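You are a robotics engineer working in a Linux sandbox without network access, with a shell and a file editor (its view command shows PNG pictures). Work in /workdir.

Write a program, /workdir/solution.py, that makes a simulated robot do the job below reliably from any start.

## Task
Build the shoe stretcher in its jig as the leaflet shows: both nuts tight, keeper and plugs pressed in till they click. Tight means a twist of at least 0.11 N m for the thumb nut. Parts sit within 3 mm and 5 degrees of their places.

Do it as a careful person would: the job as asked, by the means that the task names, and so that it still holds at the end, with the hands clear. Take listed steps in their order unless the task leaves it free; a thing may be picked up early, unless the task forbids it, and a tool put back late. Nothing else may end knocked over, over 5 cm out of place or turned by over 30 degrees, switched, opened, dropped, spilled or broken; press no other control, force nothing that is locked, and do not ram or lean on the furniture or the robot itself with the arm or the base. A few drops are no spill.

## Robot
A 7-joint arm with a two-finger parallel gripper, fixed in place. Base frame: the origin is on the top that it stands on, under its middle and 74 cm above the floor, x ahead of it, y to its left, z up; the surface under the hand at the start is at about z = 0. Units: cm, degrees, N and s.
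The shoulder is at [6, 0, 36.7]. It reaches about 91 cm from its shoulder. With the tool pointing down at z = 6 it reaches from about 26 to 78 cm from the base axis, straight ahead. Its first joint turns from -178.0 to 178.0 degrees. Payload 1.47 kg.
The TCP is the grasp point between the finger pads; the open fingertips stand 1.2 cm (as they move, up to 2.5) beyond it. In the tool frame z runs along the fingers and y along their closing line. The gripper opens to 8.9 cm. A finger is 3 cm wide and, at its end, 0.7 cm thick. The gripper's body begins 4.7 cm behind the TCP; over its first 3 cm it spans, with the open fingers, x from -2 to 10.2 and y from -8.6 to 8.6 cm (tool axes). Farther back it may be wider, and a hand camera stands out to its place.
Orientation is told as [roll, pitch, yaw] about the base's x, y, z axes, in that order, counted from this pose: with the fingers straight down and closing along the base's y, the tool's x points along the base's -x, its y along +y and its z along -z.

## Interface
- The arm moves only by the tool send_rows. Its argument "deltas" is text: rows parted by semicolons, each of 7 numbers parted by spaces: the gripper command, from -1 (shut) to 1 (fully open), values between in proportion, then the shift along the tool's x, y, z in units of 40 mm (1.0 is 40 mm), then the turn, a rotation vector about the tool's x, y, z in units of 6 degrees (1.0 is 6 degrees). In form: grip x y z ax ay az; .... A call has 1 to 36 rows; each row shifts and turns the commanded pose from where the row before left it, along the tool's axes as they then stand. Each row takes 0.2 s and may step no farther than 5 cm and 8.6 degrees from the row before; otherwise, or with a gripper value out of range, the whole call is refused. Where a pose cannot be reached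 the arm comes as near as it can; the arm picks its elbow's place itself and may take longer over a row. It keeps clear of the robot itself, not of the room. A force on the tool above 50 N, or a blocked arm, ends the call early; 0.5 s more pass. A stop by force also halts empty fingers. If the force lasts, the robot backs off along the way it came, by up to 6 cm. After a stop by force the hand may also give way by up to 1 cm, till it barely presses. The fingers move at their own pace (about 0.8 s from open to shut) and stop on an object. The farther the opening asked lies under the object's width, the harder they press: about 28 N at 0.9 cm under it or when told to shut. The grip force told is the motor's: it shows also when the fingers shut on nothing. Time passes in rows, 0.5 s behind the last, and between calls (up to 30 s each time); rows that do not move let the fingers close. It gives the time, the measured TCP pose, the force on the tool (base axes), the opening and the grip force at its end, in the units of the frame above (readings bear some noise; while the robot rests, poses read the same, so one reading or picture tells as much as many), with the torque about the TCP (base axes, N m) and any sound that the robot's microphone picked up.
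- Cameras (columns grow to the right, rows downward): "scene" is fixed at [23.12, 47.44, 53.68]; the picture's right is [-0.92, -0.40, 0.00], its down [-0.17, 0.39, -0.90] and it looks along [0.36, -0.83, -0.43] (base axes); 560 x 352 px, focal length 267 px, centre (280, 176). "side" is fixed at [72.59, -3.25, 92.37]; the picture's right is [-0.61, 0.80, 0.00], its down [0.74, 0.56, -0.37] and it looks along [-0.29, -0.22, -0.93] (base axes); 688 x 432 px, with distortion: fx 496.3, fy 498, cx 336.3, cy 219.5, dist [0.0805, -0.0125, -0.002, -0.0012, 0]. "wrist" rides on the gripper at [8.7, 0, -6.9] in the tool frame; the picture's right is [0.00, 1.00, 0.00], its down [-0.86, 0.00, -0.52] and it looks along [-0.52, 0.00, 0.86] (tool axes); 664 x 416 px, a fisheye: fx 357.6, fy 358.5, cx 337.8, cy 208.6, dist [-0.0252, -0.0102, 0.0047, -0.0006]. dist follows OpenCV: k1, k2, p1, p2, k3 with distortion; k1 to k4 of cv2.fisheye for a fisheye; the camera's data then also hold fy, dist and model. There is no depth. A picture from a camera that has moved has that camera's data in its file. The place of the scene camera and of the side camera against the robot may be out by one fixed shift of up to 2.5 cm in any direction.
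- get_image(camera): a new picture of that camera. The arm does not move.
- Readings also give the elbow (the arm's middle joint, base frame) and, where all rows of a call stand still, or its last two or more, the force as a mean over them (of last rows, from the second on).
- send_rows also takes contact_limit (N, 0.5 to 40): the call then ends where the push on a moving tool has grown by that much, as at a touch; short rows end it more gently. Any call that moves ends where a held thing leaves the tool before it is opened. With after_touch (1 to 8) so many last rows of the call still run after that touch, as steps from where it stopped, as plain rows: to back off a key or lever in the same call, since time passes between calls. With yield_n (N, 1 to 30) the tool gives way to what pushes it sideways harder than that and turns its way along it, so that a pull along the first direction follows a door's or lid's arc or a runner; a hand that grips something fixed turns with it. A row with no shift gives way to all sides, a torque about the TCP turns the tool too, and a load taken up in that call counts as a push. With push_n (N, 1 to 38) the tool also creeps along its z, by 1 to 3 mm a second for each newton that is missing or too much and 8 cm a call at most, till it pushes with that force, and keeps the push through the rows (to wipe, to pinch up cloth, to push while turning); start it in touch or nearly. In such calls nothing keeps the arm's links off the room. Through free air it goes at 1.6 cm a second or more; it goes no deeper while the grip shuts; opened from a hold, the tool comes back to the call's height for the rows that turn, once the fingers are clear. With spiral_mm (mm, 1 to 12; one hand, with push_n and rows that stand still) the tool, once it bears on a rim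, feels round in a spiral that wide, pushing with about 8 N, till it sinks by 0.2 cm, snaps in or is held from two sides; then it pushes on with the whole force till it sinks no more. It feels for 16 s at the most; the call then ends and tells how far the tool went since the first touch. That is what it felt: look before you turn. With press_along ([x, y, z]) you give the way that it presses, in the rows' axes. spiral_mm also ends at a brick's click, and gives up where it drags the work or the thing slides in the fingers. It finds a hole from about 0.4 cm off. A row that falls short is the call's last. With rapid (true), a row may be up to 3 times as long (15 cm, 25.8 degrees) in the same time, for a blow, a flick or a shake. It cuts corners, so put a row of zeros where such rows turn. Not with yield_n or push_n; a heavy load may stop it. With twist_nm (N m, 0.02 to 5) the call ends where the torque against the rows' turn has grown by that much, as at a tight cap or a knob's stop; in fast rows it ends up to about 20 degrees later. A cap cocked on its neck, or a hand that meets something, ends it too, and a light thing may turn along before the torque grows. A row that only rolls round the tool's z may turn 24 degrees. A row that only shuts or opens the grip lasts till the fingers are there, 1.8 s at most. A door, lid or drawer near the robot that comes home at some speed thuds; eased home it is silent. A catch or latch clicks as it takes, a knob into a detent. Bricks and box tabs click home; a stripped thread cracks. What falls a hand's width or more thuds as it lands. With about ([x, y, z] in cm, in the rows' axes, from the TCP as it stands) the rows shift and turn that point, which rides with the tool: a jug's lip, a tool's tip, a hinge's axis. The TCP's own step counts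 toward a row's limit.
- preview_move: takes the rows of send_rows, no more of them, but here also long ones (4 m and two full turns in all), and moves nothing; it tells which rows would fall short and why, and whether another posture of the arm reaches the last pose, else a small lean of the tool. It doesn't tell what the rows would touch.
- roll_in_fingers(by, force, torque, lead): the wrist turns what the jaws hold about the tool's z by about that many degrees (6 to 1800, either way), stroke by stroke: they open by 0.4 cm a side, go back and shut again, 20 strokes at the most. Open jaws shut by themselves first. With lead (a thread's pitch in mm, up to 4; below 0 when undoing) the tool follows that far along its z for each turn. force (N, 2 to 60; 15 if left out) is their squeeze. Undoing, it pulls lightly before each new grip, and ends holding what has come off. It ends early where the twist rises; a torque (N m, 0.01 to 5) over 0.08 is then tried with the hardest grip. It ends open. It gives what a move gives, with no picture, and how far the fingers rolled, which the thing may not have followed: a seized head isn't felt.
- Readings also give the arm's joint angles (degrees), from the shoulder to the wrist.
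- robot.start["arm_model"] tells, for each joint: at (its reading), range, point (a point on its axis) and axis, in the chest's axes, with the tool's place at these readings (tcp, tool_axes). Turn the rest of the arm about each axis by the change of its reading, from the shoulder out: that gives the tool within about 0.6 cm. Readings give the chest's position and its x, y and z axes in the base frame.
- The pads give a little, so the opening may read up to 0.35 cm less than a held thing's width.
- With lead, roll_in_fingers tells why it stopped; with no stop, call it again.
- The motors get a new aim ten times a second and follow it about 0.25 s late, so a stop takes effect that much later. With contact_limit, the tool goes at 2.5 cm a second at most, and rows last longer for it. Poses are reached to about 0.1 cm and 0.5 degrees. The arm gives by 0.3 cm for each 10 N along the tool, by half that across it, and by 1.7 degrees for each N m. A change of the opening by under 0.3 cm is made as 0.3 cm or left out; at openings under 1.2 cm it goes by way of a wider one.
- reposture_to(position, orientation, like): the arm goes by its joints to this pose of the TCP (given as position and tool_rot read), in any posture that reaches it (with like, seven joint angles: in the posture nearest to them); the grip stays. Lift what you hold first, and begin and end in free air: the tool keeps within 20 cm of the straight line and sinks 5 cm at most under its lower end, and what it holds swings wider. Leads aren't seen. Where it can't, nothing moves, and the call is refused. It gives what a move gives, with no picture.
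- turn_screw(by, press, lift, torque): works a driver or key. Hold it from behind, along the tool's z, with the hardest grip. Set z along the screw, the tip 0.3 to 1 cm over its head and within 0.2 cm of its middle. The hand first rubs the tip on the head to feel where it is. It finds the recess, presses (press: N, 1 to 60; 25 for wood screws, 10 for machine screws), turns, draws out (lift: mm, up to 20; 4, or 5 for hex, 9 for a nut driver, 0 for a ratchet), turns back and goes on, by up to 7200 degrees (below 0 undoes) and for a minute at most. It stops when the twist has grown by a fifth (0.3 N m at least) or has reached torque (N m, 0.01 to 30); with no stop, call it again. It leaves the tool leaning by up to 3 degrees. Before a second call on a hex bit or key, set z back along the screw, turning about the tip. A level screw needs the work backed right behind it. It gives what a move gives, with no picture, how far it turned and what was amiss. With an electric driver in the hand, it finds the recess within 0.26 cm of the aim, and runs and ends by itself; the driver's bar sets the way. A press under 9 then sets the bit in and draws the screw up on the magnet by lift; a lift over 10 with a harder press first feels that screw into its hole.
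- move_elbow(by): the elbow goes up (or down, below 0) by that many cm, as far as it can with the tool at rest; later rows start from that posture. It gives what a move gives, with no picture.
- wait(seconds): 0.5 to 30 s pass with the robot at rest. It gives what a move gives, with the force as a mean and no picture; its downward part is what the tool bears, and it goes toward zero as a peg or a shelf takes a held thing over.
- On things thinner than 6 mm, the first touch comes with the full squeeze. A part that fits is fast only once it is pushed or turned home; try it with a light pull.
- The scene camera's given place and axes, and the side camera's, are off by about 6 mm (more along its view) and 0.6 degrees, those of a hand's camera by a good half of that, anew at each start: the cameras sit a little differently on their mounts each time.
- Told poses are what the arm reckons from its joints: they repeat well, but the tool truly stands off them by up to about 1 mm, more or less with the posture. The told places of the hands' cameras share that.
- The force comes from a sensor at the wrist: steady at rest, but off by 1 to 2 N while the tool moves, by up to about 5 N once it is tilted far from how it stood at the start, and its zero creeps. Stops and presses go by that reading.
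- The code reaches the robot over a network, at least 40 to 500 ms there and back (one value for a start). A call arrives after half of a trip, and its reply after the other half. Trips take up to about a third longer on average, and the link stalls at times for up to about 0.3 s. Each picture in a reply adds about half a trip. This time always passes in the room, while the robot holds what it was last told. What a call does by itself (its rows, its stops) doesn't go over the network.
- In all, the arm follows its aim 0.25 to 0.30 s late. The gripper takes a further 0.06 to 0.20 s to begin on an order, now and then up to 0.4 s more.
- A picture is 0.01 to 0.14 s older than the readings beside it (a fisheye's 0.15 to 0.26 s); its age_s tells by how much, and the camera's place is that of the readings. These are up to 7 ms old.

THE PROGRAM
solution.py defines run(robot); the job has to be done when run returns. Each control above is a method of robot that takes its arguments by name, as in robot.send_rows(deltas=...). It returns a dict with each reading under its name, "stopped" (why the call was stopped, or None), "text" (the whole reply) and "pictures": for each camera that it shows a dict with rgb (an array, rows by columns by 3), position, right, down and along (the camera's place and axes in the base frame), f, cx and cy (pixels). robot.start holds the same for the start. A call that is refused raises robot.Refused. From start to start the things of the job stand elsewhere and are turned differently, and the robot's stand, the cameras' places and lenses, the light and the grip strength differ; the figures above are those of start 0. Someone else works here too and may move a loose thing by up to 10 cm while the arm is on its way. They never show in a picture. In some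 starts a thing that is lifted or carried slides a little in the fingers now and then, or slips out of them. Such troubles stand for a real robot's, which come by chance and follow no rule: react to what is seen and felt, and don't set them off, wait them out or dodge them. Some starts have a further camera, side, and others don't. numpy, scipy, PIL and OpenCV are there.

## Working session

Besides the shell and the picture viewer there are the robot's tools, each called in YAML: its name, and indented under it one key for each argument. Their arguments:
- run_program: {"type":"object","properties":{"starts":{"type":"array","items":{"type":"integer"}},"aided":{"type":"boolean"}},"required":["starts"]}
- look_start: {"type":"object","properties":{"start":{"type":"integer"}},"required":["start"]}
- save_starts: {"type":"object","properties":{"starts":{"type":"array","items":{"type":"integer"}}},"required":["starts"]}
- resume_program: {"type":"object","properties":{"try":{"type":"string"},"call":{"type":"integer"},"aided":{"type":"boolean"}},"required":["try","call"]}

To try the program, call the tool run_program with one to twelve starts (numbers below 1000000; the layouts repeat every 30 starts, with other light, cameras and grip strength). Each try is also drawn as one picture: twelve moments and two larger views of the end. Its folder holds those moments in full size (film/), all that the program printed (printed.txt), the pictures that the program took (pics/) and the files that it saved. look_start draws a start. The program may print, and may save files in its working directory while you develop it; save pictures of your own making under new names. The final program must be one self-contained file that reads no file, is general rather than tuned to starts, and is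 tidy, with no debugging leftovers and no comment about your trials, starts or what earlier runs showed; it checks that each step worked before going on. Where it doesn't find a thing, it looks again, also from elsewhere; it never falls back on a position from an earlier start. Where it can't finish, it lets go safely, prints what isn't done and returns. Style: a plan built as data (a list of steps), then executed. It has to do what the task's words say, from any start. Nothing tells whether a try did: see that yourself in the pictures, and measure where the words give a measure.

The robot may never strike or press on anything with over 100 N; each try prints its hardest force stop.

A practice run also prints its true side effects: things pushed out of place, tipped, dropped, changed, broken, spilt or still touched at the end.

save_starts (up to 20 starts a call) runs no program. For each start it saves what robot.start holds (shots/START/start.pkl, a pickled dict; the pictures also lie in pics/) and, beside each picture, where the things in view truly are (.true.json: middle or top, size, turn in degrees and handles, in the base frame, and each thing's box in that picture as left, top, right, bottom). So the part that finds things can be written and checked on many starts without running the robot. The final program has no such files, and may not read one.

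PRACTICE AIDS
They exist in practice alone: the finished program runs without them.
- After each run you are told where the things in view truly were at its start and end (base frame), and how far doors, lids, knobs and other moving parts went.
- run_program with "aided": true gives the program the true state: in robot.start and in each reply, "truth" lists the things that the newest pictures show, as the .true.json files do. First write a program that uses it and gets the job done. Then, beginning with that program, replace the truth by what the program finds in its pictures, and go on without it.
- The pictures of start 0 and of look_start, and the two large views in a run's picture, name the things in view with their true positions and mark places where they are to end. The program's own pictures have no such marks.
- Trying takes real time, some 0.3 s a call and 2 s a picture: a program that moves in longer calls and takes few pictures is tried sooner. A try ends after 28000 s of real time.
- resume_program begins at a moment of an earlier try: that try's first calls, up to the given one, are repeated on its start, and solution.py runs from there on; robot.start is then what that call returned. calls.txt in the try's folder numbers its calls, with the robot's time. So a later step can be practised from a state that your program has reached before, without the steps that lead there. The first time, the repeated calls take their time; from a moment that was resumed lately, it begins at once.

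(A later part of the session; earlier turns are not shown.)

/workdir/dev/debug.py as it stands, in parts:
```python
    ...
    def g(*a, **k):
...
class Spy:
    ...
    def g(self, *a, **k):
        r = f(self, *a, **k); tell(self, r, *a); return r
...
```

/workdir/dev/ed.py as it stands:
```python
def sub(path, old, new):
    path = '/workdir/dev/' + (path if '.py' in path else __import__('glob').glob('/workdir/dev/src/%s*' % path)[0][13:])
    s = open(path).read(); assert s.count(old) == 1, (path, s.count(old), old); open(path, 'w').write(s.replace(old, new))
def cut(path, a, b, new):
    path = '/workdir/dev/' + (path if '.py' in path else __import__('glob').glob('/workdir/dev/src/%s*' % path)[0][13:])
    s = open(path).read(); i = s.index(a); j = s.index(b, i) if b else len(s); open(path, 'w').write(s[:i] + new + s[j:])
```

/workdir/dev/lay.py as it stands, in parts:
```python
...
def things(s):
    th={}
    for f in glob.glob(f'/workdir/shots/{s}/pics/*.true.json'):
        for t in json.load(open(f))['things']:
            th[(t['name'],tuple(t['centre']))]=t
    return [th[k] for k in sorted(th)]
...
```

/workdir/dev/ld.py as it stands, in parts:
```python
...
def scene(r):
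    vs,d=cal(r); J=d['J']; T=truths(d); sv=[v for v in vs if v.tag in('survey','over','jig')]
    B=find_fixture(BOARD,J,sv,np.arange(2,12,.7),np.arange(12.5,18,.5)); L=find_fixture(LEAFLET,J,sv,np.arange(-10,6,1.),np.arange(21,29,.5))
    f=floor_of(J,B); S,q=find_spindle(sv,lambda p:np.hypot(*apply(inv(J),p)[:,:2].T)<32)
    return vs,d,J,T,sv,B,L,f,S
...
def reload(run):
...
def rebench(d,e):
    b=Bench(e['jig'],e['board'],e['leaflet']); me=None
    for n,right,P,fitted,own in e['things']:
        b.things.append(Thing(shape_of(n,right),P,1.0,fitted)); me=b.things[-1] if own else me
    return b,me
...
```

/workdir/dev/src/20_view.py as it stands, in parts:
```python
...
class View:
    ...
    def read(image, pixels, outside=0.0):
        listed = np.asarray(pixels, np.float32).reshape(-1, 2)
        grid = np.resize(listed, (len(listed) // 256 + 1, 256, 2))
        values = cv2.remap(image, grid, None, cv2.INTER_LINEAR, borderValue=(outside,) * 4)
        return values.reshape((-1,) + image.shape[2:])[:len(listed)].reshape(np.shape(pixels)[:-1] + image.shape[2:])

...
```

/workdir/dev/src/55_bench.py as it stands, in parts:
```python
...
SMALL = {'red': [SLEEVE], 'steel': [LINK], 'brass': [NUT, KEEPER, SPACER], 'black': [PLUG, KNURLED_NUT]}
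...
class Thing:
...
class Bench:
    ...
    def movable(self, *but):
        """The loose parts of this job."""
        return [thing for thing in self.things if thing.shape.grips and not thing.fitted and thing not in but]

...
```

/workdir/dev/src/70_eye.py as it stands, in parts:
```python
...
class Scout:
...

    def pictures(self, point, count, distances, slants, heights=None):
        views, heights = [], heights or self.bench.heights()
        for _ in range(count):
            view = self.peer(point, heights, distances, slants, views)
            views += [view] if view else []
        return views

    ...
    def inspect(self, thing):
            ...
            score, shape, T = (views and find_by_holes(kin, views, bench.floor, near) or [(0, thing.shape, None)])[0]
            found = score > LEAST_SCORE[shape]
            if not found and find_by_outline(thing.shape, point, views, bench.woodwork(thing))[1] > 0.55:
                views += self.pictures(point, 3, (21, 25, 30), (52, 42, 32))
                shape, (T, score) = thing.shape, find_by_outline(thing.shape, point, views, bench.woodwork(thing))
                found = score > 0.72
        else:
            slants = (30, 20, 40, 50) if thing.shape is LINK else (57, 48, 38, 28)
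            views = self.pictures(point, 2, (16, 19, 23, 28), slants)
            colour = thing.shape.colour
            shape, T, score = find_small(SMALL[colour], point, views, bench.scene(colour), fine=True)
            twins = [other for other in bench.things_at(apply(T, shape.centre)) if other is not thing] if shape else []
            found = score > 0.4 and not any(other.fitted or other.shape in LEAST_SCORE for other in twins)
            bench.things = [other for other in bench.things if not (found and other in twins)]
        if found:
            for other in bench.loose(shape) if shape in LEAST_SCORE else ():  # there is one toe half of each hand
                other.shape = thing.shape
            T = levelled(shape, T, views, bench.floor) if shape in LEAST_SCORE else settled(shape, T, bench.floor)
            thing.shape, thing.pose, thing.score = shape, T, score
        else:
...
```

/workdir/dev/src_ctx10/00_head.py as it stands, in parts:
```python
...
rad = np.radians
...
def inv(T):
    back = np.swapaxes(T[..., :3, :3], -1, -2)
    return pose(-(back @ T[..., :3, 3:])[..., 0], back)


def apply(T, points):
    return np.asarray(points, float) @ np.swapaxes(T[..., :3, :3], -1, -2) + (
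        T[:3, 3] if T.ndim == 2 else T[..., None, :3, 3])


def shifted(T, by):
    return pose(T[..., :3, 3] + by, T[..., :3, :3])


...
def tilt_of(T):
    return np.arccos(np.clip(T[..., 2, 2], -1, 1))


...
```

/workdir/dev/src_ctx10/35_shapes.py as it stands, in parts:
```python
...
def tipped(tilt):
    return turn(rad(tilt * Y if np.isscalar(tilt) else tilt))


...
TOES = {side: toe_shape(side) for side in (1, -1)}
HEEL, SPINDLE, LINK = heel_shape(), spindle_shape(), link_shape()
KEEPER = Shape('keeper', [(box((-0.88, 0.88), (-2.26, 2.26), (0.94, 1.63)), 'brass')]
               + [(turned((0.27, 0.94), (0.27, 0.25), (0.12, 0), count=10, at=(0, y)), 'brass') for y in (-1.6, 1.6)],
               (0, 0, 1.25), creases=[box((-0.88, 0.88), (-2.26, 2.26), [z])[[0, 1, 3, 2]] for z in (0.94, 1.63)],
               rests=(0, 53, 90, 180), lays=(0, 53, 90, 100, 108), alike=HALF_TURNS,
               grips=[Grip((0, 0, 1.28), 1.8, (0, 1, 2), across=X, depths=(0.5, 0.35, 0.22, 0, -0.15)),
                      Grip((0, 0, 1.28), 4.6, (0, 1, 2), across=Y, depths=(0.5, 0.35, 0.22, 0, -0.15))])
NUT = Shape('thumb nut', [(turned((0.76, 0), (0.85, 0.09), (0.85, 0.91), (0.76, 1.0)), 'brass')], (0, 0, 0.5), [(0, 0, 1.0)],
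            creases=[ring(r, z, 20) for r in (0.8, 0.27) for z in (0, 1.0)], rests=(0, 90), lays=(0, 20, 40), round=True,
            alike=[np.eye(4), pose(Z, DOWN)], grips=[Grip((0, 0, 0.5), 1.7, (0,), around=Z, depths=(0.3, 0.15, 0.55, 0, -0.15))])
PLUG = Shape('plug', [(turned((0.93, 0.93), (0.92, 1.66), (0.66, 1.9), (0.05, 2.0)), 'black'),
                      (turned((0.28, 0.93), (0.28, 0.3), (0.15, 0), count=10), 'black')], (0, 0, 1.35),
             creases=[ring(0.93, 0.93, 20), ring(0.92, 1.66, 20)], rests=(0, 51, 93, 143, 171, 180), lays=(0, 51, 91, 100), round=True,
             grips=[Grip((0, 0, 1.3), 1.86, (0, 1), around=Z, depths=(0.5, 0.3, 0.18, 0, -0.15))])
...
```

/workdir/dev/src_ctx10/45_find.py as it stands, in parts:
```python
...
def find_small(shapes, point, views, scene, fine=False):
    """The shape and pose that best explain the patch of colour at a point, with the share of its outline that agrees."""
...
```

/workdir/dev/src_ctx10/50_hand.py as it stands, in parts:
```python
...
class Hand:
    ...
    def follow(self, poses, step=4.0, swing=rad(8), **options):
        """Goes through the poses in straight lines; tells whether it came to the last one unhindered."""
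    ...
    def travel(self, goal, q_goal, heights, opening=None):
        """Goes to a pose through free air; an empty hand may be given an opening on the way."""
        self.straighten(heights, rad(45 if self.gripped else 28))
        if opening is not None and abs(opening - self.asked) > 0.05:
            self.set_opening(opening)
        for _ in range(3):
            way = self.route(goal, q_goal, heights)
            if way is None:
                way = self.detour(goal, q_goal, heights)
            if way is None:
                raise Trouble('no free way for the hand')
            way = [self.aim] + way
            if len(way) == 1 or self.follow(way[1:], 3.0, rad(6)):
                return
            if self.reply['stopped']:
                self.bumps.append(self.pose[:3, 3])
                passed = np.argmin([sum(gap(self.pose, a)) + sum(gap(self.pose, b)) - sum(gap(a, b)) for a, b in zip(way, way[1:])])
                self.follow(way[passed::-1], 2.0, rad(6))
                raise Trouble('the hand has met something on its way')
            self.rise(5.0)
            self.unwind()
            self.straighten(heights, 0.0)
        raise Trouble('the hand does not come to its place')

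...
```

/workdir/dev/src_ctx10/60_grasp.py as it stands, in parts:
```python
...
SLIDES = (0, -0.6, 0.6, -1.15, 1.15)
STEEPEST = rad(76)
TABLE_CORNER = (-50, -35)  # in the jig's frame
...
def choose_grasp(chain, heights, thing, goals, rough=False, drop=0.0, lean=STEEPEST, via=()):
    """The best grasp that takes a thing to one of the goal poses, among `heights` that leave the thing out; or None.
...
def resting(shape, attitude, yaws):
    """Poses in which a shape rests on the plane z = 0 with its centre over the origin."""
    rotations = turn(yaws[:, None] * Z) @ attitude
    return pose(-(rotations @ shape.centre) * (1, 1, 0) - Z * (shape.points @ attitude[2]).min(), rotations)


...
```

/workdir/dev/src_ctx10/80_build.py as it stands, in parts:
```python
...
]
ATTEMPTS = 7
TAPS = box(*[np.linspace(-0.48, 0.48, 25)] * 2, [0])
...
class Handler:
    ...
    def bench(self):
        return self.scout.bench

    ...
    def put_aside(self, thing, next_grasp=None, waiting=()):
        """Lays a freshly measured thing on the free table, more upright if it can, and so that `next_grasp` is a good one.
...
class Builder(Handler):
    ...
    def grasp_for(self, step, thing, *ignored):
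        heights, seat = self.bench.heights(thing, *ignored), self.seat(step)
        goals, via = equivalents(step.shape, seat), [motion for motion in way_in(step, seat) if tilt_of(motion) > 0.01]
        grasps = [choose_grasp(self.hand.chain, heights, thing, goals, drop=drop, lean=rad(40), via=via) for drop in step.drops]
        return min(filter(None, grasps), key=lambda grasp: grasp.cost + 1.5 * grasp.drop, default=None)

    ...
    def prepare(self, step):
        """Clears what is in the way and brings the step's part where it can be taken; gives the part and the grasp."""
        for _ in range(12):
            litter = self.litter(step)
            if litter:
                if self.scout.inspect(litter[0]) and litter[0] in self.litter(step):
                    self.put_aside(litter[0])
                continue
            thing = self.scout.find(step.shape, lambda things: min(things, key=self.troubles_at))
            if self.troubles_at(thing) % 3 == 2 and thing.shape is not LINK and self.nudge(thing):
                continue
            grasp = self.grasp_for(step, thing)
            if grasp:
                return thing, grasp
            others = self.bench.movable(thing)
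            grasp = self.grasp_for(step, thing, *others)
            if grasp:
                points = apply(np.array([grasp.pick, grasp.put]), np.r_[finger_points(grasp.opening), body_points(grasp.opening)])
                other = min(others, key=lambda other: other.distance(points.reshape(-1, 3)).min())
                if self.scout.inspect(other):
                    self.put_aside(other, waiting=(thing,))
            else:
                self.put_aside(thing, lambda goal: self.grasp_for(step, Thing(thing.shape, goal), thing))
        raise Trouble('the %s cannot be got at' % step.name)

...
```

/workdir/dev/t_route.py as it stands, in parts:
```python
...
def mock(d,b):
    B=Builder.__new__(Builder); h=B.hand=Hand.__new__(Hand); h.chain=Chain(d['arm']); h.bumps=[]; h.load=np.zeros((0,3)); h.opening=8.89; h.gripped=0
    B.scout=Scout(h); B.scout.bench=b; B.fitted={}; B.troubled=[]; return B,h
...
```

```bash
cd /workdir/dev; grep -n "PLUG = " -A 12 src/35_shapes.py; grep -n "def find_small" -A 45 src/45_find.py; cat sm; cat t_aside.py | head -40
```

```text
149:PLUG = Shape('plug', [(turned((0.93, 0.93), (0.92, 1.66), (0.66, 1.9), (0.05, 2.0)), 'black'),
150-                      (turned((0.28, 0.93), (0.28, 0.3), (0.15, 0), count=10), 'black')], (0, 0, 1.35),
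151-             creases=[ring(0.93, 0.93, 20), ring(0.92, 1.66, 20)], rests=(0, 51, 93, 143, 171, 180), lays=(0, 51, 91, 100), round=True,
152-             grips=[Grip((0, 0, 1.3), 1.86, (0, 1), around=Z, depths=(0.5, 0.3, 0.18, 0, -0.15))])
153-SPACER, KNURLED_NUT, SLEEVE = (Shape(name, [(turned((radius, 0), (radius, top)), colour)], (0, 0, top / 2), round=True)
154-                               for name, radius, top, colour in [('spacer', 1.35, 1.35, 'brass'), ('knurled nut', 1.7, 1.4, 'black'),
155-                                                                 ('sleeve', 2.8, 5.0, 'red')])
156-BOARD = Shape('parts board', [(box((-21.75, 21.75), (-6.75, 6.75), (0.75, 0.8)), 'wood')]
157-              + [(box(x, y, (0.8, top)), None) for x, y, top in [
158-                  ((-19.35, -2.15), (3.8, 5.6), 2.1), ((-11.25, -9.25), (-4.7, -1.7), 2.55), ((0.65, 2.75), (-4.4, -2.0), 2.4),
159-                  ((8.1, 9.4), (-1.15, 1.7), 1.7), ((17.9, 19.25), (-2.05, 2.65), 2.1)]], (0, 0, 0.8),
160-              [(x, 4.72, 2.15) for x in (-18.55, -13.35, -8.15, -2.95)] + [(18.6, y, 2.15) for y in (-1.27, 1.93)],
161-              [(np.r_[box(np.arange(-21, 22, 3), (-6.1, 6.1), [0.8]), box((-21, 21), np.arange(-6, 7), [0.8])], 'wood', 1.0),
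290:def find_small(shapes, point, views, scene, fine=False):
291-    """The shape and pose that best explain the patch of colour at a point, with the share of its outline that agrees."""
292-    found, floor = [], scene.floor
293-    for colour in {shape.colour for shape in shapes}:
294-        kin = [shape for shape in shapes if shape.colour == colour]
295-        size = max(shape.size for shape in kin)
296-        coarse, sharp = (Patches(views, colour, point, size, cell, scene) for cell in (0.14, 0.07))
297-        for shape in kin if coarse.cuts else []:
298-            rotations, rests = attitudes(shape, fine)
299-            poses, gains = coarse.search(shape, rotations, floor)
300-            order = np.argsort(-gains - 0.02 * rests)
301-            axes = rotations[order][:, :, 2] if shape.round else np.c_[rotations[order][:, :, 2], abs(rotations[order][:, :, 1])]
302-            tried = [order[k] for k in thinned(axes, 0.5)[:5 if fine else 1]]
303-            tilts = rotations[order, 2, 2].round(2)
304-            tried += [order[(tilts == tilt) & rests[order]][0] for tilt in set(tilts[rests[order]]) if fine]
305-            for k in (k for k in set(tried) if gains[k] > max(0.4, 0.5 * gains.max())):
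306-                axes = turn(Z * yaw_of(pose(rotation=rotations[k] @ turn(Z * np.pi / 2))))
307-                spread = np.r_[1, 1, 1 if fine else 0.2, [0.01 if rests[k] else 0.25] * 2, 0.3]
308-                T, agreed = fit(shape, poses[k], views, spread, (0.35, 0.2, 0.12) if fine else (0.3, 0.2), axes)
309-                floats, sinks = unsupported(shape, T, floor)
310-                gain = (sharp.gain(shape, T) + 0.3 * contours(shape, T, views, scene.heights) + 0.3 * agreed
311-                        - min(floats + sinks, 0.6) + 0.1 * rests[k] + 0.1 * (tilt_of(T) < 0.1))
312-                found += [(gain, shape, T, agreed)] if sinks < 0.6 and (shape.grips or agreed > 0.45) else []
313-    return max(found, key=lambda entry: entry[0])[1:] if found else (None, None, 0.0)
314-
315-
316-def silhouette(shape, T, views):
317-    """How well a wooden thing's silhouette is filled with wood and bounded by edges, from 0 to 1."""
318-    inside, rim = [[0.0]], [[0.0]]
319-    for view in views:
320-        mask = view.mask([apply(T, piece) for piece, _ in shape.pieces])
321-        inside.append(view.layer('wood')[mask * view.clear > 0])
322-        rim.append(view.layer('edge')[(mask - cv2.erode(mask, None)) * view.clear > 0])
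323-    return 0.5 * (np.concatenate(inside).mean() + np.concatenate(rim).mean())
324-
325-
326-def find_by_holes(shapes, views, floor, wanted):
327-    """Upright poses of wooden things, as (score, shape, pose), found from the dark spots that may be their first hole."""
328-    anchors = []
329-    for view in views:
330-        woody = cv2.blur(view.layer('wood'), (int(1.2 * view.focal[0] / view.eye[2]),) * 2) > 0.35
331-        spots = peaks(cv2.GaussianBlur(view.layer('spot'), (0, 0), 1.0) * view.clear * woody, 0.3, 5)[:150]
332-        for base in (0.0, 0.8, POCKET_FLOOR, JIG_TOP):
333-            points = view.at_height(spots, base + shapes[0].holes[0, 2])
334-            levels = floor.at(points[:, None] + np.r_[ring(1.5, 0, 6), ring(0, 0, 1)])
335-            anchors.append(points[wanted(points) & (abs(levels - base).min(1) < 0.05)])
#!/usr/bin/env python
# sm RUN... : one line per attempt at a step
import sys, glob, re
for run in sys.argv[1:]:
    for d in sorted(glob.glob('/workdir/runs/*%s' % run) or glob.glob('/workdir/runs/%s*' % run)):
        print('==', d.split('/')[-1]); out = []; last = ''; g = ''; seen = set(); chk = ''; tap = None
        def flush():
            global chk
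            if out: print(' '.join(out + [chk])[:420])
            out.clear(); seen.clear(); chk = ''
        for l in open(d + '/log.txt'):
            s = l.strip(); nums = lambda t: [float(x) for x in re.findall(r'-?\d+\.?\d*(?:e-?\d+)?', t)]
            if s.startswith('> do'): flush(); out.append(re.sub(r'> do +(.*) \[call (\d+).*', r'\1#\2:', s).replace(' half', '').replace(' plug', 'P').replace('left ', 'L').replace('right ', 'R'))
            elif s.startswith('< inspect False'): out.append('gone(%s)' % re.search(r'<([a-z ]+) \[', s).group(1).split()[-1])
            elif s.startswith('< choose_grasp <'): g = re.sub(r'.*c([\d.]+) .*lean (\S+) .*', r'c\1 l\2', s)
            elif s.startswith('> put_aside'): out.append('ASIDE(%s t%.0f)' % (re.search(r'<([a-z ]+) \[', s).group(1).split()[-1], float(re.search(r' t([\d.]+) s', s).group(1))))
            elif s.startswith('> nudge'): out.append('NUDGE')
            elif s.startswith('> insert'): out.append(g.split()[-1])
            elif s.startswith('in hand') and 'TRUE' in s:
                v = nums(s[s.index('d['):])
                if max(map(abs, v[:3])) > 0.17 or 2 < v[4] < 178: out.append('HAND%s t%d' % (v[:3], v[4]))
            elif s.startswith('touch'): out.append('T%.2f' % (nums(s)[-1] - 0.25) if 'True' in s else 'T-')
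            elif s.startswith('leaned'): out[-1] += '>%.2f' % nums(s)[-1]; tap = nums(s)[1:3]
            elif s.startswith('spiral'): out.append('SP%s' % nums(s))
            elif s.startswith('pushed'): out.append(('@%s ' % tap if tap else '') + '%dN%s' % (nums(s)[0], '*' if 'True' in s else ' noclick %.2f' % nums(s)[-1]))
            elif s.startswith('> press'): out.append('PRESS')
            elif 'roll_in_fingers' in s: out.append('r%d%s' % (float((re.search(r"rolled': (-?[\d.]+)", s) or [0, 0])[1]), '!' if 'twist' in s else ''))
            elif s.startswith('> check'): last = 'check'
            elif s.startswith('fit') and last == 'check': v = nums(s[s.index('moved'):]); chk = '| chk %s a%.2f' % (v[:3], v[6])
            elif s.startswith('TROUBLE') and s not in seen: seen.add(s); out.append('!!' + s[8:70])
            elif 'passed its limit' in s: out.append('FORCE' + re.search(r'at (\d+) N', s).group(1) + s.split()[0])
            elif 'SHORT' in s: out.append('short' + s.split()[0])
            elif s.startswith(('end calls', 'Traceback')) or 'Error' in s: flush(); print(s[:200])
            if s.startswith(('> do', '> recover')): last = ''
            if s.startswith(('> do', 'pushed')): tap = None
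        flush()
import re,glob,collections
rows=[]
for f in sorted(glob.glob('/workdir/runs/02[2-9]_*/log.txt')+glob.glob('/workdir/runs/03*/log.txt')):
    L=open(f).read().splitlines()
    for i,l in enumerate(L):
        m=re.match(r'\s*> put_aside\s+<(plug|thumb nut|keeper|nut) .*? t([\d.]+) ',l)
        if not m: continue
        t0=float(m[2]); touch=z=None; goal=None; after=None; q=None; lean=None
        for k in range(i+1,min(i+80,len(L))):
            s=L[k]
            if touch is None and ('> put_aside' in s or '> do' in s or 'TROUBLE' in s or '> nudge' in s): break
            mm=re.search(r'lean (\d+)/(\d+)',s)
            if mm and lean is None: lean=(int(mm[1]),int(mm[2]))
            mm=re.search(r"contact_limit': 4} p\[.*?, .*?, (.*?)\] q(\[.*?\])",s)
            if mm: z=float(mm[1]); q=mm[2]
            mm=re.match(r'\s*touch (\w+) \[(.*)\]',s)
            if mm and touch is None: touch=float(mm[2].split()[2])-.25
            mm=re.match(r'\s*> inspect\s+<.*? t([\d.]+) ',s)
            if mm and touch is not None and goal is None: goal=float(mm[1])
            mm=re.search(r'< inspect (\w+).*TRUE (.*?) d\[.*tilt (\d+)',s)
            if mm and goal is not None: after=(mm[1][0],int(mm[3])); break
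        if touch is not None: rows.append((m[1],round(t0),round(goal or -1),lean,round(touch,2),z,after,f.split('/')[-2]))
for r in sorted(rows,key=lambda r:(r[0],r[1]//12,r[2])): print(*r)
```

```bash
cd /workdir/dev; diff -r src src_ctx10 | head -40; cat t_route.py | head -50; cat ld.py | head -60
```

```text
diff -r src/20_view.py src_ctx10/20_view.py
9c9
<     """What all pictures share: the camera's place on the tool, gains that undo its colour cast, grey patches, the board."""
---
>     """What all pictures share: the camera's place on the tool, gains that undo its colour cast, grey patches."""
13d12
<     board: list = field(default_factory=list)
126c125
<             self.cache['timber'] = self.off_board(np.maximum(self.cache['wood'] ** 2, shaded), redder + 0.15 * warmer, scale)
---
>             self.cache['timber'] = np.maximum(self.cache['wood'] ** 2, shaded)
128,135d126
< 
<     def off_board(self, wood, tint, scale):
<         """A layer of wood without the parts board, which is a little paler than the wooden parts."""
<         on_board = self.mask(self.lens.board, 3) > 0
<         usual = tint[on_board & (wood > 0.5)]
<         deeper = soft((cv2.GaussianBlur(tint, (0, 0), 0.9) - np.percentile(usual, 30) - 0.04) / 0.007) if len(usual) > 500 else 0 * wood
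<         grain = cv2.getStructuringElement(cv2.MORPH_ELLIPSE, (int(0.9 * scale) | 1,) * 2)
<         return np.where(on_board, wood * cv2.morphologyEx(np.float32(deeper), cv2.MORPH_CLOSE, grain), wood)
diff -r src/55_bench.py src_ctx10/55_bench.py
106c106
<         hidden = [piece for thing in others for piece in thing.pieces()] + Thing(BOARD, self.board).pieces(but=[0])
---
>         hidden = [piece for thing in others + [Thing(BOARD, self.board)] for piece in thing.pieces()]
diff -r src/70_eye.py src_ctx10/70_eye.py
73c73
<         hand.lens.greys, hand.lens.board = self.bench.greys(), Thing(BOARD, board).pieces()[:1]
---
>         hand.lens.greys = self.bench.greys()
# t_route.py RUN,view,step : why is there no route from the pick to the put
exec(open('/workdir/dev/ld.py').read())
def mock(d,b):
    B=Builder.__new__(Builder); h=B.hand=Hand.__new__(Hand); h.chain=Chain(d['arm']); h.bumps=[]; h.load=np.zeros((0,3)); h.opening=8.89; h.gripped=0
    B.scout=Scout(h); B.scout.bench=b; B.fitted={}; B.troubled=[]; return B,h
def holding(B,th,g):
    h=B.hand; h.aim=h.pose=shifted(g.pick,2*Z); h.joints=g.q_pick; h.opening=h.gripped=g.grip.width; h.load=apply(inv(g.pick)@th.pose,th.shape.points)
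def explain(h,goal,q,H):
    qn=h.chain.solve(h.aim[None],h.joints)[0][0]; s=h.exits(h.aim,qn,H); e=h.exits(goal,q,H)
    print('q',np.degrees(qn).round(),'->',np.degrees(q).round(),'from',h.aim[:3,3],'to',goal[:3,3])
    print('starts',[(w[-1][:3,3]-h.aim[:3,3]).round().tolist() for w,_ in s]); print('ends',[(w[-1][:3,3]-goal[:3,3]).round().tolist() for w,_ in e])
    t=time.time(); r=h.route(goal,q,H); print('route',r and len(r),'%.1fs'%(time.time()-t))
    t=time.time(); r=h.detour(goal,q,H); print('detour',r and len(r),'%.1fs'%(time.time()-t))
    if r: print(np.array([np.r_[T[:3,3],180-np.degrees(tilt_of(T))] for T in r[::5]]).round(1).tolist())
if __name__=='__main__':
  for a in sys.argv[1:]:
    run,k,st=a.split(','); vs,d=reload(run); e=[e for e in d['events'] if e['name']=='inspect' and e['view']==int(k)][0]
    b,me=rebench(d,e); B,h=mock(d,b)
    if st!='aside': g=B.grasp_for(PLAN[int(st)],me); lift=PLAN[int(st)].entry+1.6
    else:
        B.take=lambda th,gr:setattr(B,'g',gr); B.set_down=lambda *a:None; B.put_aside(me,lambda goal:B.grasp_for(PLAN[0],Thing(me.shape,goal),me)); g=B.g; lift=1.8
    holding(B,me,g); explain(h,shifted(g.put,Z*lift),g.q_put,b.heights(me))
import pickle, glob, sys, time, os
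for f in sorted(glob.glob('/workdir/dev/src/*.py')): exec(compile(open(f).read(), f, 'exec'))
np.set_printoptions(precision=3, suppress=True, linewidth=200)
def load(run):
    d = pickle.load(open(f'/workdir/runs/{run}/data.pkl', 'rb')); m = Lens(); vs = []
    for r in d['views']:
        v = View(r['pic'], r['hand'], r['opening'], m); v.tag = r['tag']; v.raw = r; vs.append(v)
    return vs, d
def show(ims, cols, sc=1.0, name='o'):
    ims = [np.ascontiguousarray(np.clip(i, 0, 255).astype(np.uint8)) for i in ims]
    ims = [np.dstack([i] * 3) if i.ndim == 2 else i for i in ims]
    if sc != 1: ims = [cv2.resize(i, None, fx=sc, fy=sc, interpolation=cv2.INTER_CUBIC if sc > 1 else cv2.INTER_AREA) for i in ims]
    while len(ims) % cols: ims.append(ims[0] * 0)
    cv2.imwrite(f'/workdir/dev/{name}.png', np.vstack([np.hstack(ims[i:i + cols]) for i in range(0, len(ims), cols)])[:, :, ::-1])
def crop(v, P, half=40, sc=4):
    u = v.project(np.array(P, float)); g = np.stack(np.meshgrid(*[(np.arange(2 * half * sc) + .5) / sc - half] * 2), -1) + u
    return cv2.remap(v.rgb, np.float32(g), None, cv2.INTER_CUBIC), lambda px: (px - u + half) * sc - .5
def truths(d):
    T = {}
    for r in d['views']:
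        for t in r['truth'] or []: T[(t['name'], tuple(t['centre']))] = t
    return list(T.values())
def cal(run, tags=None):
    vs, d = load(run); d['J'] = calibrate([v for v in vs if v.tag in tags] if tags else vs, d['jig'], vs[0].lens); return vs, d
def dots(im, px, col=(255, 0, 0), r=1):
    for p in np.atleast_2d(px): cv2.circle(im, tuple(int(round(c * 16)) for c in p), r * 16, col, -1, cv2.LINE_AA, 4)
def tpose(t): return flat(*t['centre'][:2], t['foot_top_z'][0], rad(t['yaw']))
def ortho(v, T, xr, yr, sc=50, plane='z', at=0.0):
    a = np.arange(xr[0], xr[1], 1 / sc); b = np.arange(yr[1], yr[0], -1 / sc); A, B = np.meshgrid(a, b); C = A * 0 + at
    P = np.stack(dict(z=[A, B, C], y=[A, C, B], x=[C, A, B])[plane], -1)
    im = cv2.remap(v.rgb, np.float32(v.project(P @ T[:3, :3].T + T[:3, 3])), None, cv2.INTER_CUBIC)
    im = np.ascontiguousarray(np.clip(im * 1.15, 0, 255).astype(np.uint8))
    for x in range(math.ceil(xr[0]), math.ceil(xr[1])):
        for y in range(math.ceil(yr[0]), math.ceil(yr[1])):
            cv2.drawMarker(im, (int((x - xr[0]) * sc), int((yr[1] - y) * sc)), (0, 255, 255) if x and y else (255, 0, 255), cv2.MARKER_CROSS, 5)
    return im
def fullcrop(v, pts, size=(640, 400), pad=12):
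    u = v.project(pts); c = (u.min(0) + u.max(0)) / 2; sc = min(np.array(size) / (u.max(0) - u.min(0) + 2 * pad))
    g = (np.stack(np.meshgrid(np.arange(size[0]), np.arange(size[1])), -1) - np.array(size) / 2) / sc + c
    im = np.ascontiguousarray(np.clip(cv2.remap(v.rgb, np.float32(g), None, cv2.INTER_CUBIC) * 1.15, 0, 255).astype(np.uint8))
    return im, lambda px: (px - c) * sc + np.array(size) / 2
def aimed(v, T):
    return min(T, key=lambda t: np.linalg.norm(v.project(np.array(t['centre'])) - v.centre) + 1e4 * (t['name'] not in v.tag))
RUNS = sorted(r.split('/')[-2] for r in glob.glob('/workdir/runs/00[789]_*/data.pkl') if '008_start8' not in r)
def floor_of(J,B):
    f=Heights(); f.add(apply(J,prism(JIG_OUTLINE,0,JIG_TOP)))
    for p in POCKETS: f.add(apply(J,prism(p,0,0)),POCKET_FLOOR,True)
    for p,_ in BOARD.pieces: f.add(apply(B,p))
    for h in BOARD.holes: f.add(apply(B,h+ring(.45,0,8)),1.0,True)
    return f
def err(T,t,c=(0,0,0)): return np.r_[apply(T,c)[:2]-t['centre'][:2],apply(T,c)[2]-t['centre'][2],np.degrees(wrap(yaw_of(T)-rad(t['yaw']))),np.degrees(tilt_of(T))-t['tilt']].round(2)
def scene(r):
    vs,d=cal(r); J=d['J']; T=truths(d); sv=[v for v in vs if v.tag in('survey','over','jig')]
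    B=find_fixture(BOARD,J,sv,np.arange(2,12,.7),np.arange(12.5,18,.5)); L=find_fixture(LEAFLET,J,sv,np.arange(-10,6,1.),np.arange(21,29,.5))
    f=floor_of(J,B); S,q=find_spindle(sv,lambda p:np.hypot(*apply(inv(J),p)[:,:2].T)<32)
    return vs,d,J,T,sv,B,L,f,S
def draw(im, to, v, sh, P, col=(255,0,255)):
    for p,c in sh.pieces:
        cv2.polylines(im,[np.int32(16*cv2.convexHull(np.float32(to(v.project(apply(P,p))))))],True,col,1,cv2.LINE_AA,4)
    return im
```

```bash
cd /workdir/dev; export OMP_NUM_THREADS=1; python - <<'E'
from ed import *
sub('60','STEEPEST = rad(76)','STEEPEST = rad(71)')
sub('35','lays=(0, 51, 91, 100)','lays=(51, 0, 91, 100)')
sub('80','ATTEMPTS = 7','ATTEMPTS = 10')
E
grep -n "rests=" src/35_shapes.py | cut -c1-220; sed -n 60,90p ld.py | grep -A14 "def reload"
cat > t_x.py <<'E'
import sys; sys.argv=['x']
exec(open('/workdir/dev/t_route.py').read())
vs,d=reload('030_start50'); e=[e for e in d['events'] if e['name']=='inspect'][-1]
b,me=rebench(d,e); B,h=mock(d,b); b.things.remove(me)
B.take=lambda th,gr:setattr(B,'g',gr); B.set_down=lambda *a:None; B.nudge=lambda t: False
for sh in (PLUG,KEEPER,NUT,LINK,HEEL):
  for rest in sh.rests:
    if not np.any(rest): continue
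    out=[]
    for spot,yaw in (((-10,-15),0.3),((10,-14),2.0),((-28,0),4.0)):
        T=shifted(resting(sh,tipped(rest),np.array([yaw]))[0],apply(b.jig,(*spot,0)))
        t=Thing(sh,T); b.things.append(t); B.g=None
        try:
            B.put_aside(t); g=B.g; out.append('->t%.0f l%.0f/%.0f c%.1f'%(np.degrees(tilt_of(g.put@inv(g.pick)@T)),180-np.degrees(tilt_of(g.pick)),180-np.degrees(tilt_of(g.put)),g.cost))
        except Exception as x: out.append(repr(x))
        b.things.remove(t)
    print(sh.name,rest,out,flush=True)
E
timeout 550 python t_x.py
```

```text
94:                 rests=[X * roll for roll in (0, 90, -90, 180)], lays=[X * side * roll for roll in (0, 37, -39, 128, -132)])
112:                 creases=[sole, cheek, cheek * (1, -1, 1), front, slot], rests=(0, 90, 180, 90 * X, -90 * X), lays=(0, 90, 90 * X, -90 * X))
143:               rests=(0, 53, 90, 180), lays=(0, 53, 90, 100, 108), alike=HALF_TURNS,
147:            creases=[ring(r, z, 20) for r in (0.8, 0.27) for z in (0, 1.0)], rests=(0, 90), lays=(0, 20, 40), round=True,
151:             creases=[ring(0.93, 0.93, 20), ring(0.92, 1.66, 20)], rests=(0, 51, 93, 143, 171, 180), lays=(51, 0, 91, 100), round=True,
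def reload(run):
    run=glob.glob(f'/workdir/runs/*{run}')[0] if not os.path.exists(f'/workdir/runs/{run}') else f'/workdir/runs/{run}'
    d=pickle.load(open(run+'/data.pkl','rb')); m=Lens(d['mount'],d['gains']); vs=[]
    if 'leaflet' in d: m.greys=Bench(d['jig'],d['board'],d['leaflet']).greys(); m.board=Thing(BOARD,d['board']).pieces()[:1]
    class Lazy:
        def __len__(s): return len(d['views'])
        def __getitem__(s,k):
            if isinstance(k,slice): return [s[i] for i in range(*k.indices(len(s)))]
            r=d['views'][k]; p=dict(r['pic']); p['rgb']=cv2.imdecode(p['rgb'],1); v=View(p,r['hand'],r['opening'],m); v.raw=r; return v
    return Lazy(),d
def rebench(d,e):
    b=Bench(e['jig'],e['board'],e['leaflet']); me=None
    for n,right,P,fitted,own in e['things']:
        b.things.append(Thing(shape_of(n,right),P,1.0,fitted)); me=b.things[-1] if own else me
    return b,me
plug 51 ['->t0 l21/30 c1.3', '->t0 l16/35 c1.0', '->t0 l16/35 c0.9']
plug 93 ['->t51 l18/24 c1.0', '->t51 l23/19 c0.9', '->t51 l18/24 c1.5']
plug 143 ['->t91 l2/54 c2.6', '->t51 l23/69 c9.1', '->t91 l13/39 c2.5']
plug 171 ['->t91 l12/69 c7.9', '->t91 l11/69 c5.8', '->t91 l67/14 c6.8']
plug 180 ['->t91 l70/19 c8.3', '->t91 l20/69 c12.1', '->t91 l70/19 c7.8']
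keeper 53 ['->t0 l28/25 c2.1', '->t0 l18/35 c1.1', '->t0 l18/35 c1.7']
keeper 90 ['->t53 l20/17 c0.9', '->t0 l20/70 c5.4', '->t53 l10/27 c1.3']
keeper 180 ['->t100 l10/70 c12.3', '->t100 l10/70 c12.8', '->t100 l10/70 c11.8']
thumb nut 90 ['->t160 l10/60 c3.5', '->t20 l10/60 c3.7', '->t160 l5/65 c3.3']
heel block 90 ['->t0 l50/40 c7.4', '->t0 l35/55 c5.3', '->t0 l20/70 c6.6']
heel block 180 ['->t90 l25/65 c4.6', '->t90 l20/70 c6.7', '->t90 l20/70 c6.9']
heel block [90.  0.  0.] ['->t0 l35/55 c6.0', "Trouble('no way to take the heel block')", '->t0 l20/70 c6.9']
heel block [-90.  -0.  -0.] ['->t0 l25/65 c5.3', "Trouble('no way to take the heel block')", '->t0 l35/55 c6.0']
```

```bash
cd /workdir/dev; export OMP_NUM_THREADS=1; cat > t_x.py <<'E'
import sys; sys.argv=['x']
exec(open('/workdir/dev/t_route.py').read())
vs,d=reload('030_start50'); e=[e for e in d['events'] if e['name']=='inspect'][0]
b,me=rebench(d,e); B,h=mock(d,b)
print(apply(inv(b.jig),h.chain.shoulder))
B.take=lambda th,gr:setattr(B,'g',gr); B.set_down=lambda *a:None; B.nudge=lambda t: False
for st in (71,76):
 STEEPEST=rad(st); choose_grasp.__defaults__=(False,0.0,STEEPEST,())
 for sh in (HEEL,TOES[1]):
  for rest in sh.rests[1:]:
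    out=[]
    for spot,yaw in (((-10,-15),0.3),((10,-14),2.0),((10,-14),0.5),((-28,0),4.0)):
        T=shifted(resting(sh,tipped(rest),np.array([yaw]))[0],apply(b.jig,(*spot,0)))
        t=Thing(sh,T); b.things.append(t); B.g=None; B.scout.inspect=lambda t:False
        try:
            B.put_aside(t); g=B.g; out.append('->t%.0f l%.0f/%.0f c%.1f'%(np.degrees(tilt_of(g.put@inv(g.pick)@T)),180-np.degrees(tilt_of(g.pick)),180-np.degrees(tilt_of(g.put)),g.cost))
        except Exception as x: out.append(repr(x)[:20])
        b.things.remove(t)
    print(st,sh.name,rest,out,flush=True)
E
timeout 570 python t_x.py
```

```text
[ 36.074 -18.392  36.7  ]
71 heel block 90 ['->t0 l65/25 c5.2', 'AttributeError("\'Non', 'AttributeError("\'Non', '->t0 l35/55 c5.7']
71 heel block 180 ['->t90 l20/70 c6.7', 'AttributeError("\'Non', 'AttributeError("\'Non', '->t90 l25/65 c7.5']
71 heel block [90.  0.  0.] ['->t0 l35/55 c6.0', 'AttributeError("\'Non', 'AttributeError("\'Non', 'AttributeError("\'Non']
71 heel block [-90.  -0.  -0.] ['->t0 l35/55 c5.9', 'AttributeError("\'Non', 'AttributeError("\'Non', 'AttributeError("\'Non']
71 toe half [90.  0.  0.] ['->t37 l5/48 c6.9', '->t0 l20/70 c10.3', '->t37 l5/53 c8.6', '->t0 l20/70 c10.2']
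71 toe half [-90.  -0.  -0.] ['->t0 l30/60 c6.2', 'AttributeError("\'Non', '->t0 l30/60 c6.4', '->t39 l0/51 c6.0']
71 toe half [180.   0.   0.] ['->t128 l0/52 c6.0', 'AttributeError("\'Non', '->t128 l15/54 c7.1', '->t128 l0/52 c6.0']
76 heel block 90 ['->t0 l65/25 c5.2', 'AttributeError("\'Non', 'AttributeError("\'Non', '->t0 l35/55 c5.7']
76 heel block 180 ['->t90 l20/70 c6.7', 'AttributeError("\'Non', 'AttributeError("\'Non', '->t90 l25/65 c7.5']
76 heel block [90.  0.  0.] ['->t0 l35/55 c6.0', 'AttributeError("\'Non', 'AttributeError("\'Non', 'AttributeError("\'Non']
76 heel block [-90.  -0.  -0.] ['->t0 l35/55 c5.9', 'AttributeError("\'Non', 'AttributeError("\'Non', 'AttributeError("\'Non']
76 toe half [90.  0.  0.] ['->t0 l15/75 c10.4', '->t0 l15/75 c7.4', '->t37 l5/53 c8.6', '->t0 l15/75 c7.2']
76 toe half [-90.  -0.  -0.] ['->t0 l30/60 c6.2', 'AttributeError("\'Non', '->t0 l30/60 c6.4', '->t39 l0/51 c6.0']
76 toe half [180.   0.   0.] ['->t128 l0/52 c6.0', 'AttributeError("\'Non', '->t128 l15/54 c7.1', '->t128 l0/52 c6.0']
```

```bash
cd /workdir/dev; export OMP_NUM_THREADS=1; python - <<'E'
from ed import *
sub('80','''        for _ in range(12):
            litter = self.litter(step)''','''        for attempt in range(12):
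            litter = self.litter(step)''')
sub('80','''            if grasp:
                return thing, grasp
            others = self.bench.movable(thing)
            grasp = self.grasp_for(step, thing, *others)
''','''            if grasp and (grasp.cost < AWKWARD or tilt_of(thing.pose) < rad(60) or attempt > 2):
                return thing, grasp
            others = self.bench.movable(thing)
            grasp = None if grasp else self.grasp_for(step, thing, *others)
''')
sub('80','ATTEMPTS = 10\n','ATTEMPTS = 10\nAWKWARD = 9.0  # the cost of a grasp above which a part that lies on its side is first set more upright\n')
sub('70','''    def pictures(self, point, count, distances, slants, heights=None):
        views, heights = [], heights or self.bench.heights()''','''    def pictures(self, point, count, distances, slants, heights=None, earlier=()):
        """So many pictures of a point from different sides, added to the `earlier` ones."""
        views, heights = list(earlier), heights or self.bench.heights()''')
sub('70','''            views = self.pictures(point, 2, (16, 19, 23, 28), slants)
            colour = thing.shape.colour
            shape, T, score = find_small(SMALL[colour], point, views, bench.scene(colour), fine=True)
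''','''            views, colour = [], thing.shape.colour
            for count in (2, 1):
                views = self.pictures(point, count, (16, 19, 23, 28), slants, earlier=views)
                shape, T, score = find_small(SMALL[colour], point, views, bench.scene(colour), fine=True)
                if not (shape is PLUG and 0.25 < score < 0.78):
                    break
''')
sub('50','''            if len(way) == 1 or self.follow(way[1:], 3.0, rad(6)):''','''            wary = any(np.linalg.norm(T[:3, 3] - bump) < 25 for T in way for bump in self.bumps)
            if len(way) == 1 or self.follow(way[1:], 3.0, rad(6), **{'contact_limit': 12} if wary else {}):''')
E
grep -n "pictures" t_insp.py; sed -i 's/def pictures(self, *\*a)/def pictures(self,*a,**k)/' t_insp.py; ./mk
```

```text
25:    s=Scout.__new__(Scout); s.bench=b; s.pictures=lambda *a:views; b.notice_small=lambda *a,**k:None; s.dismissed=[]
```

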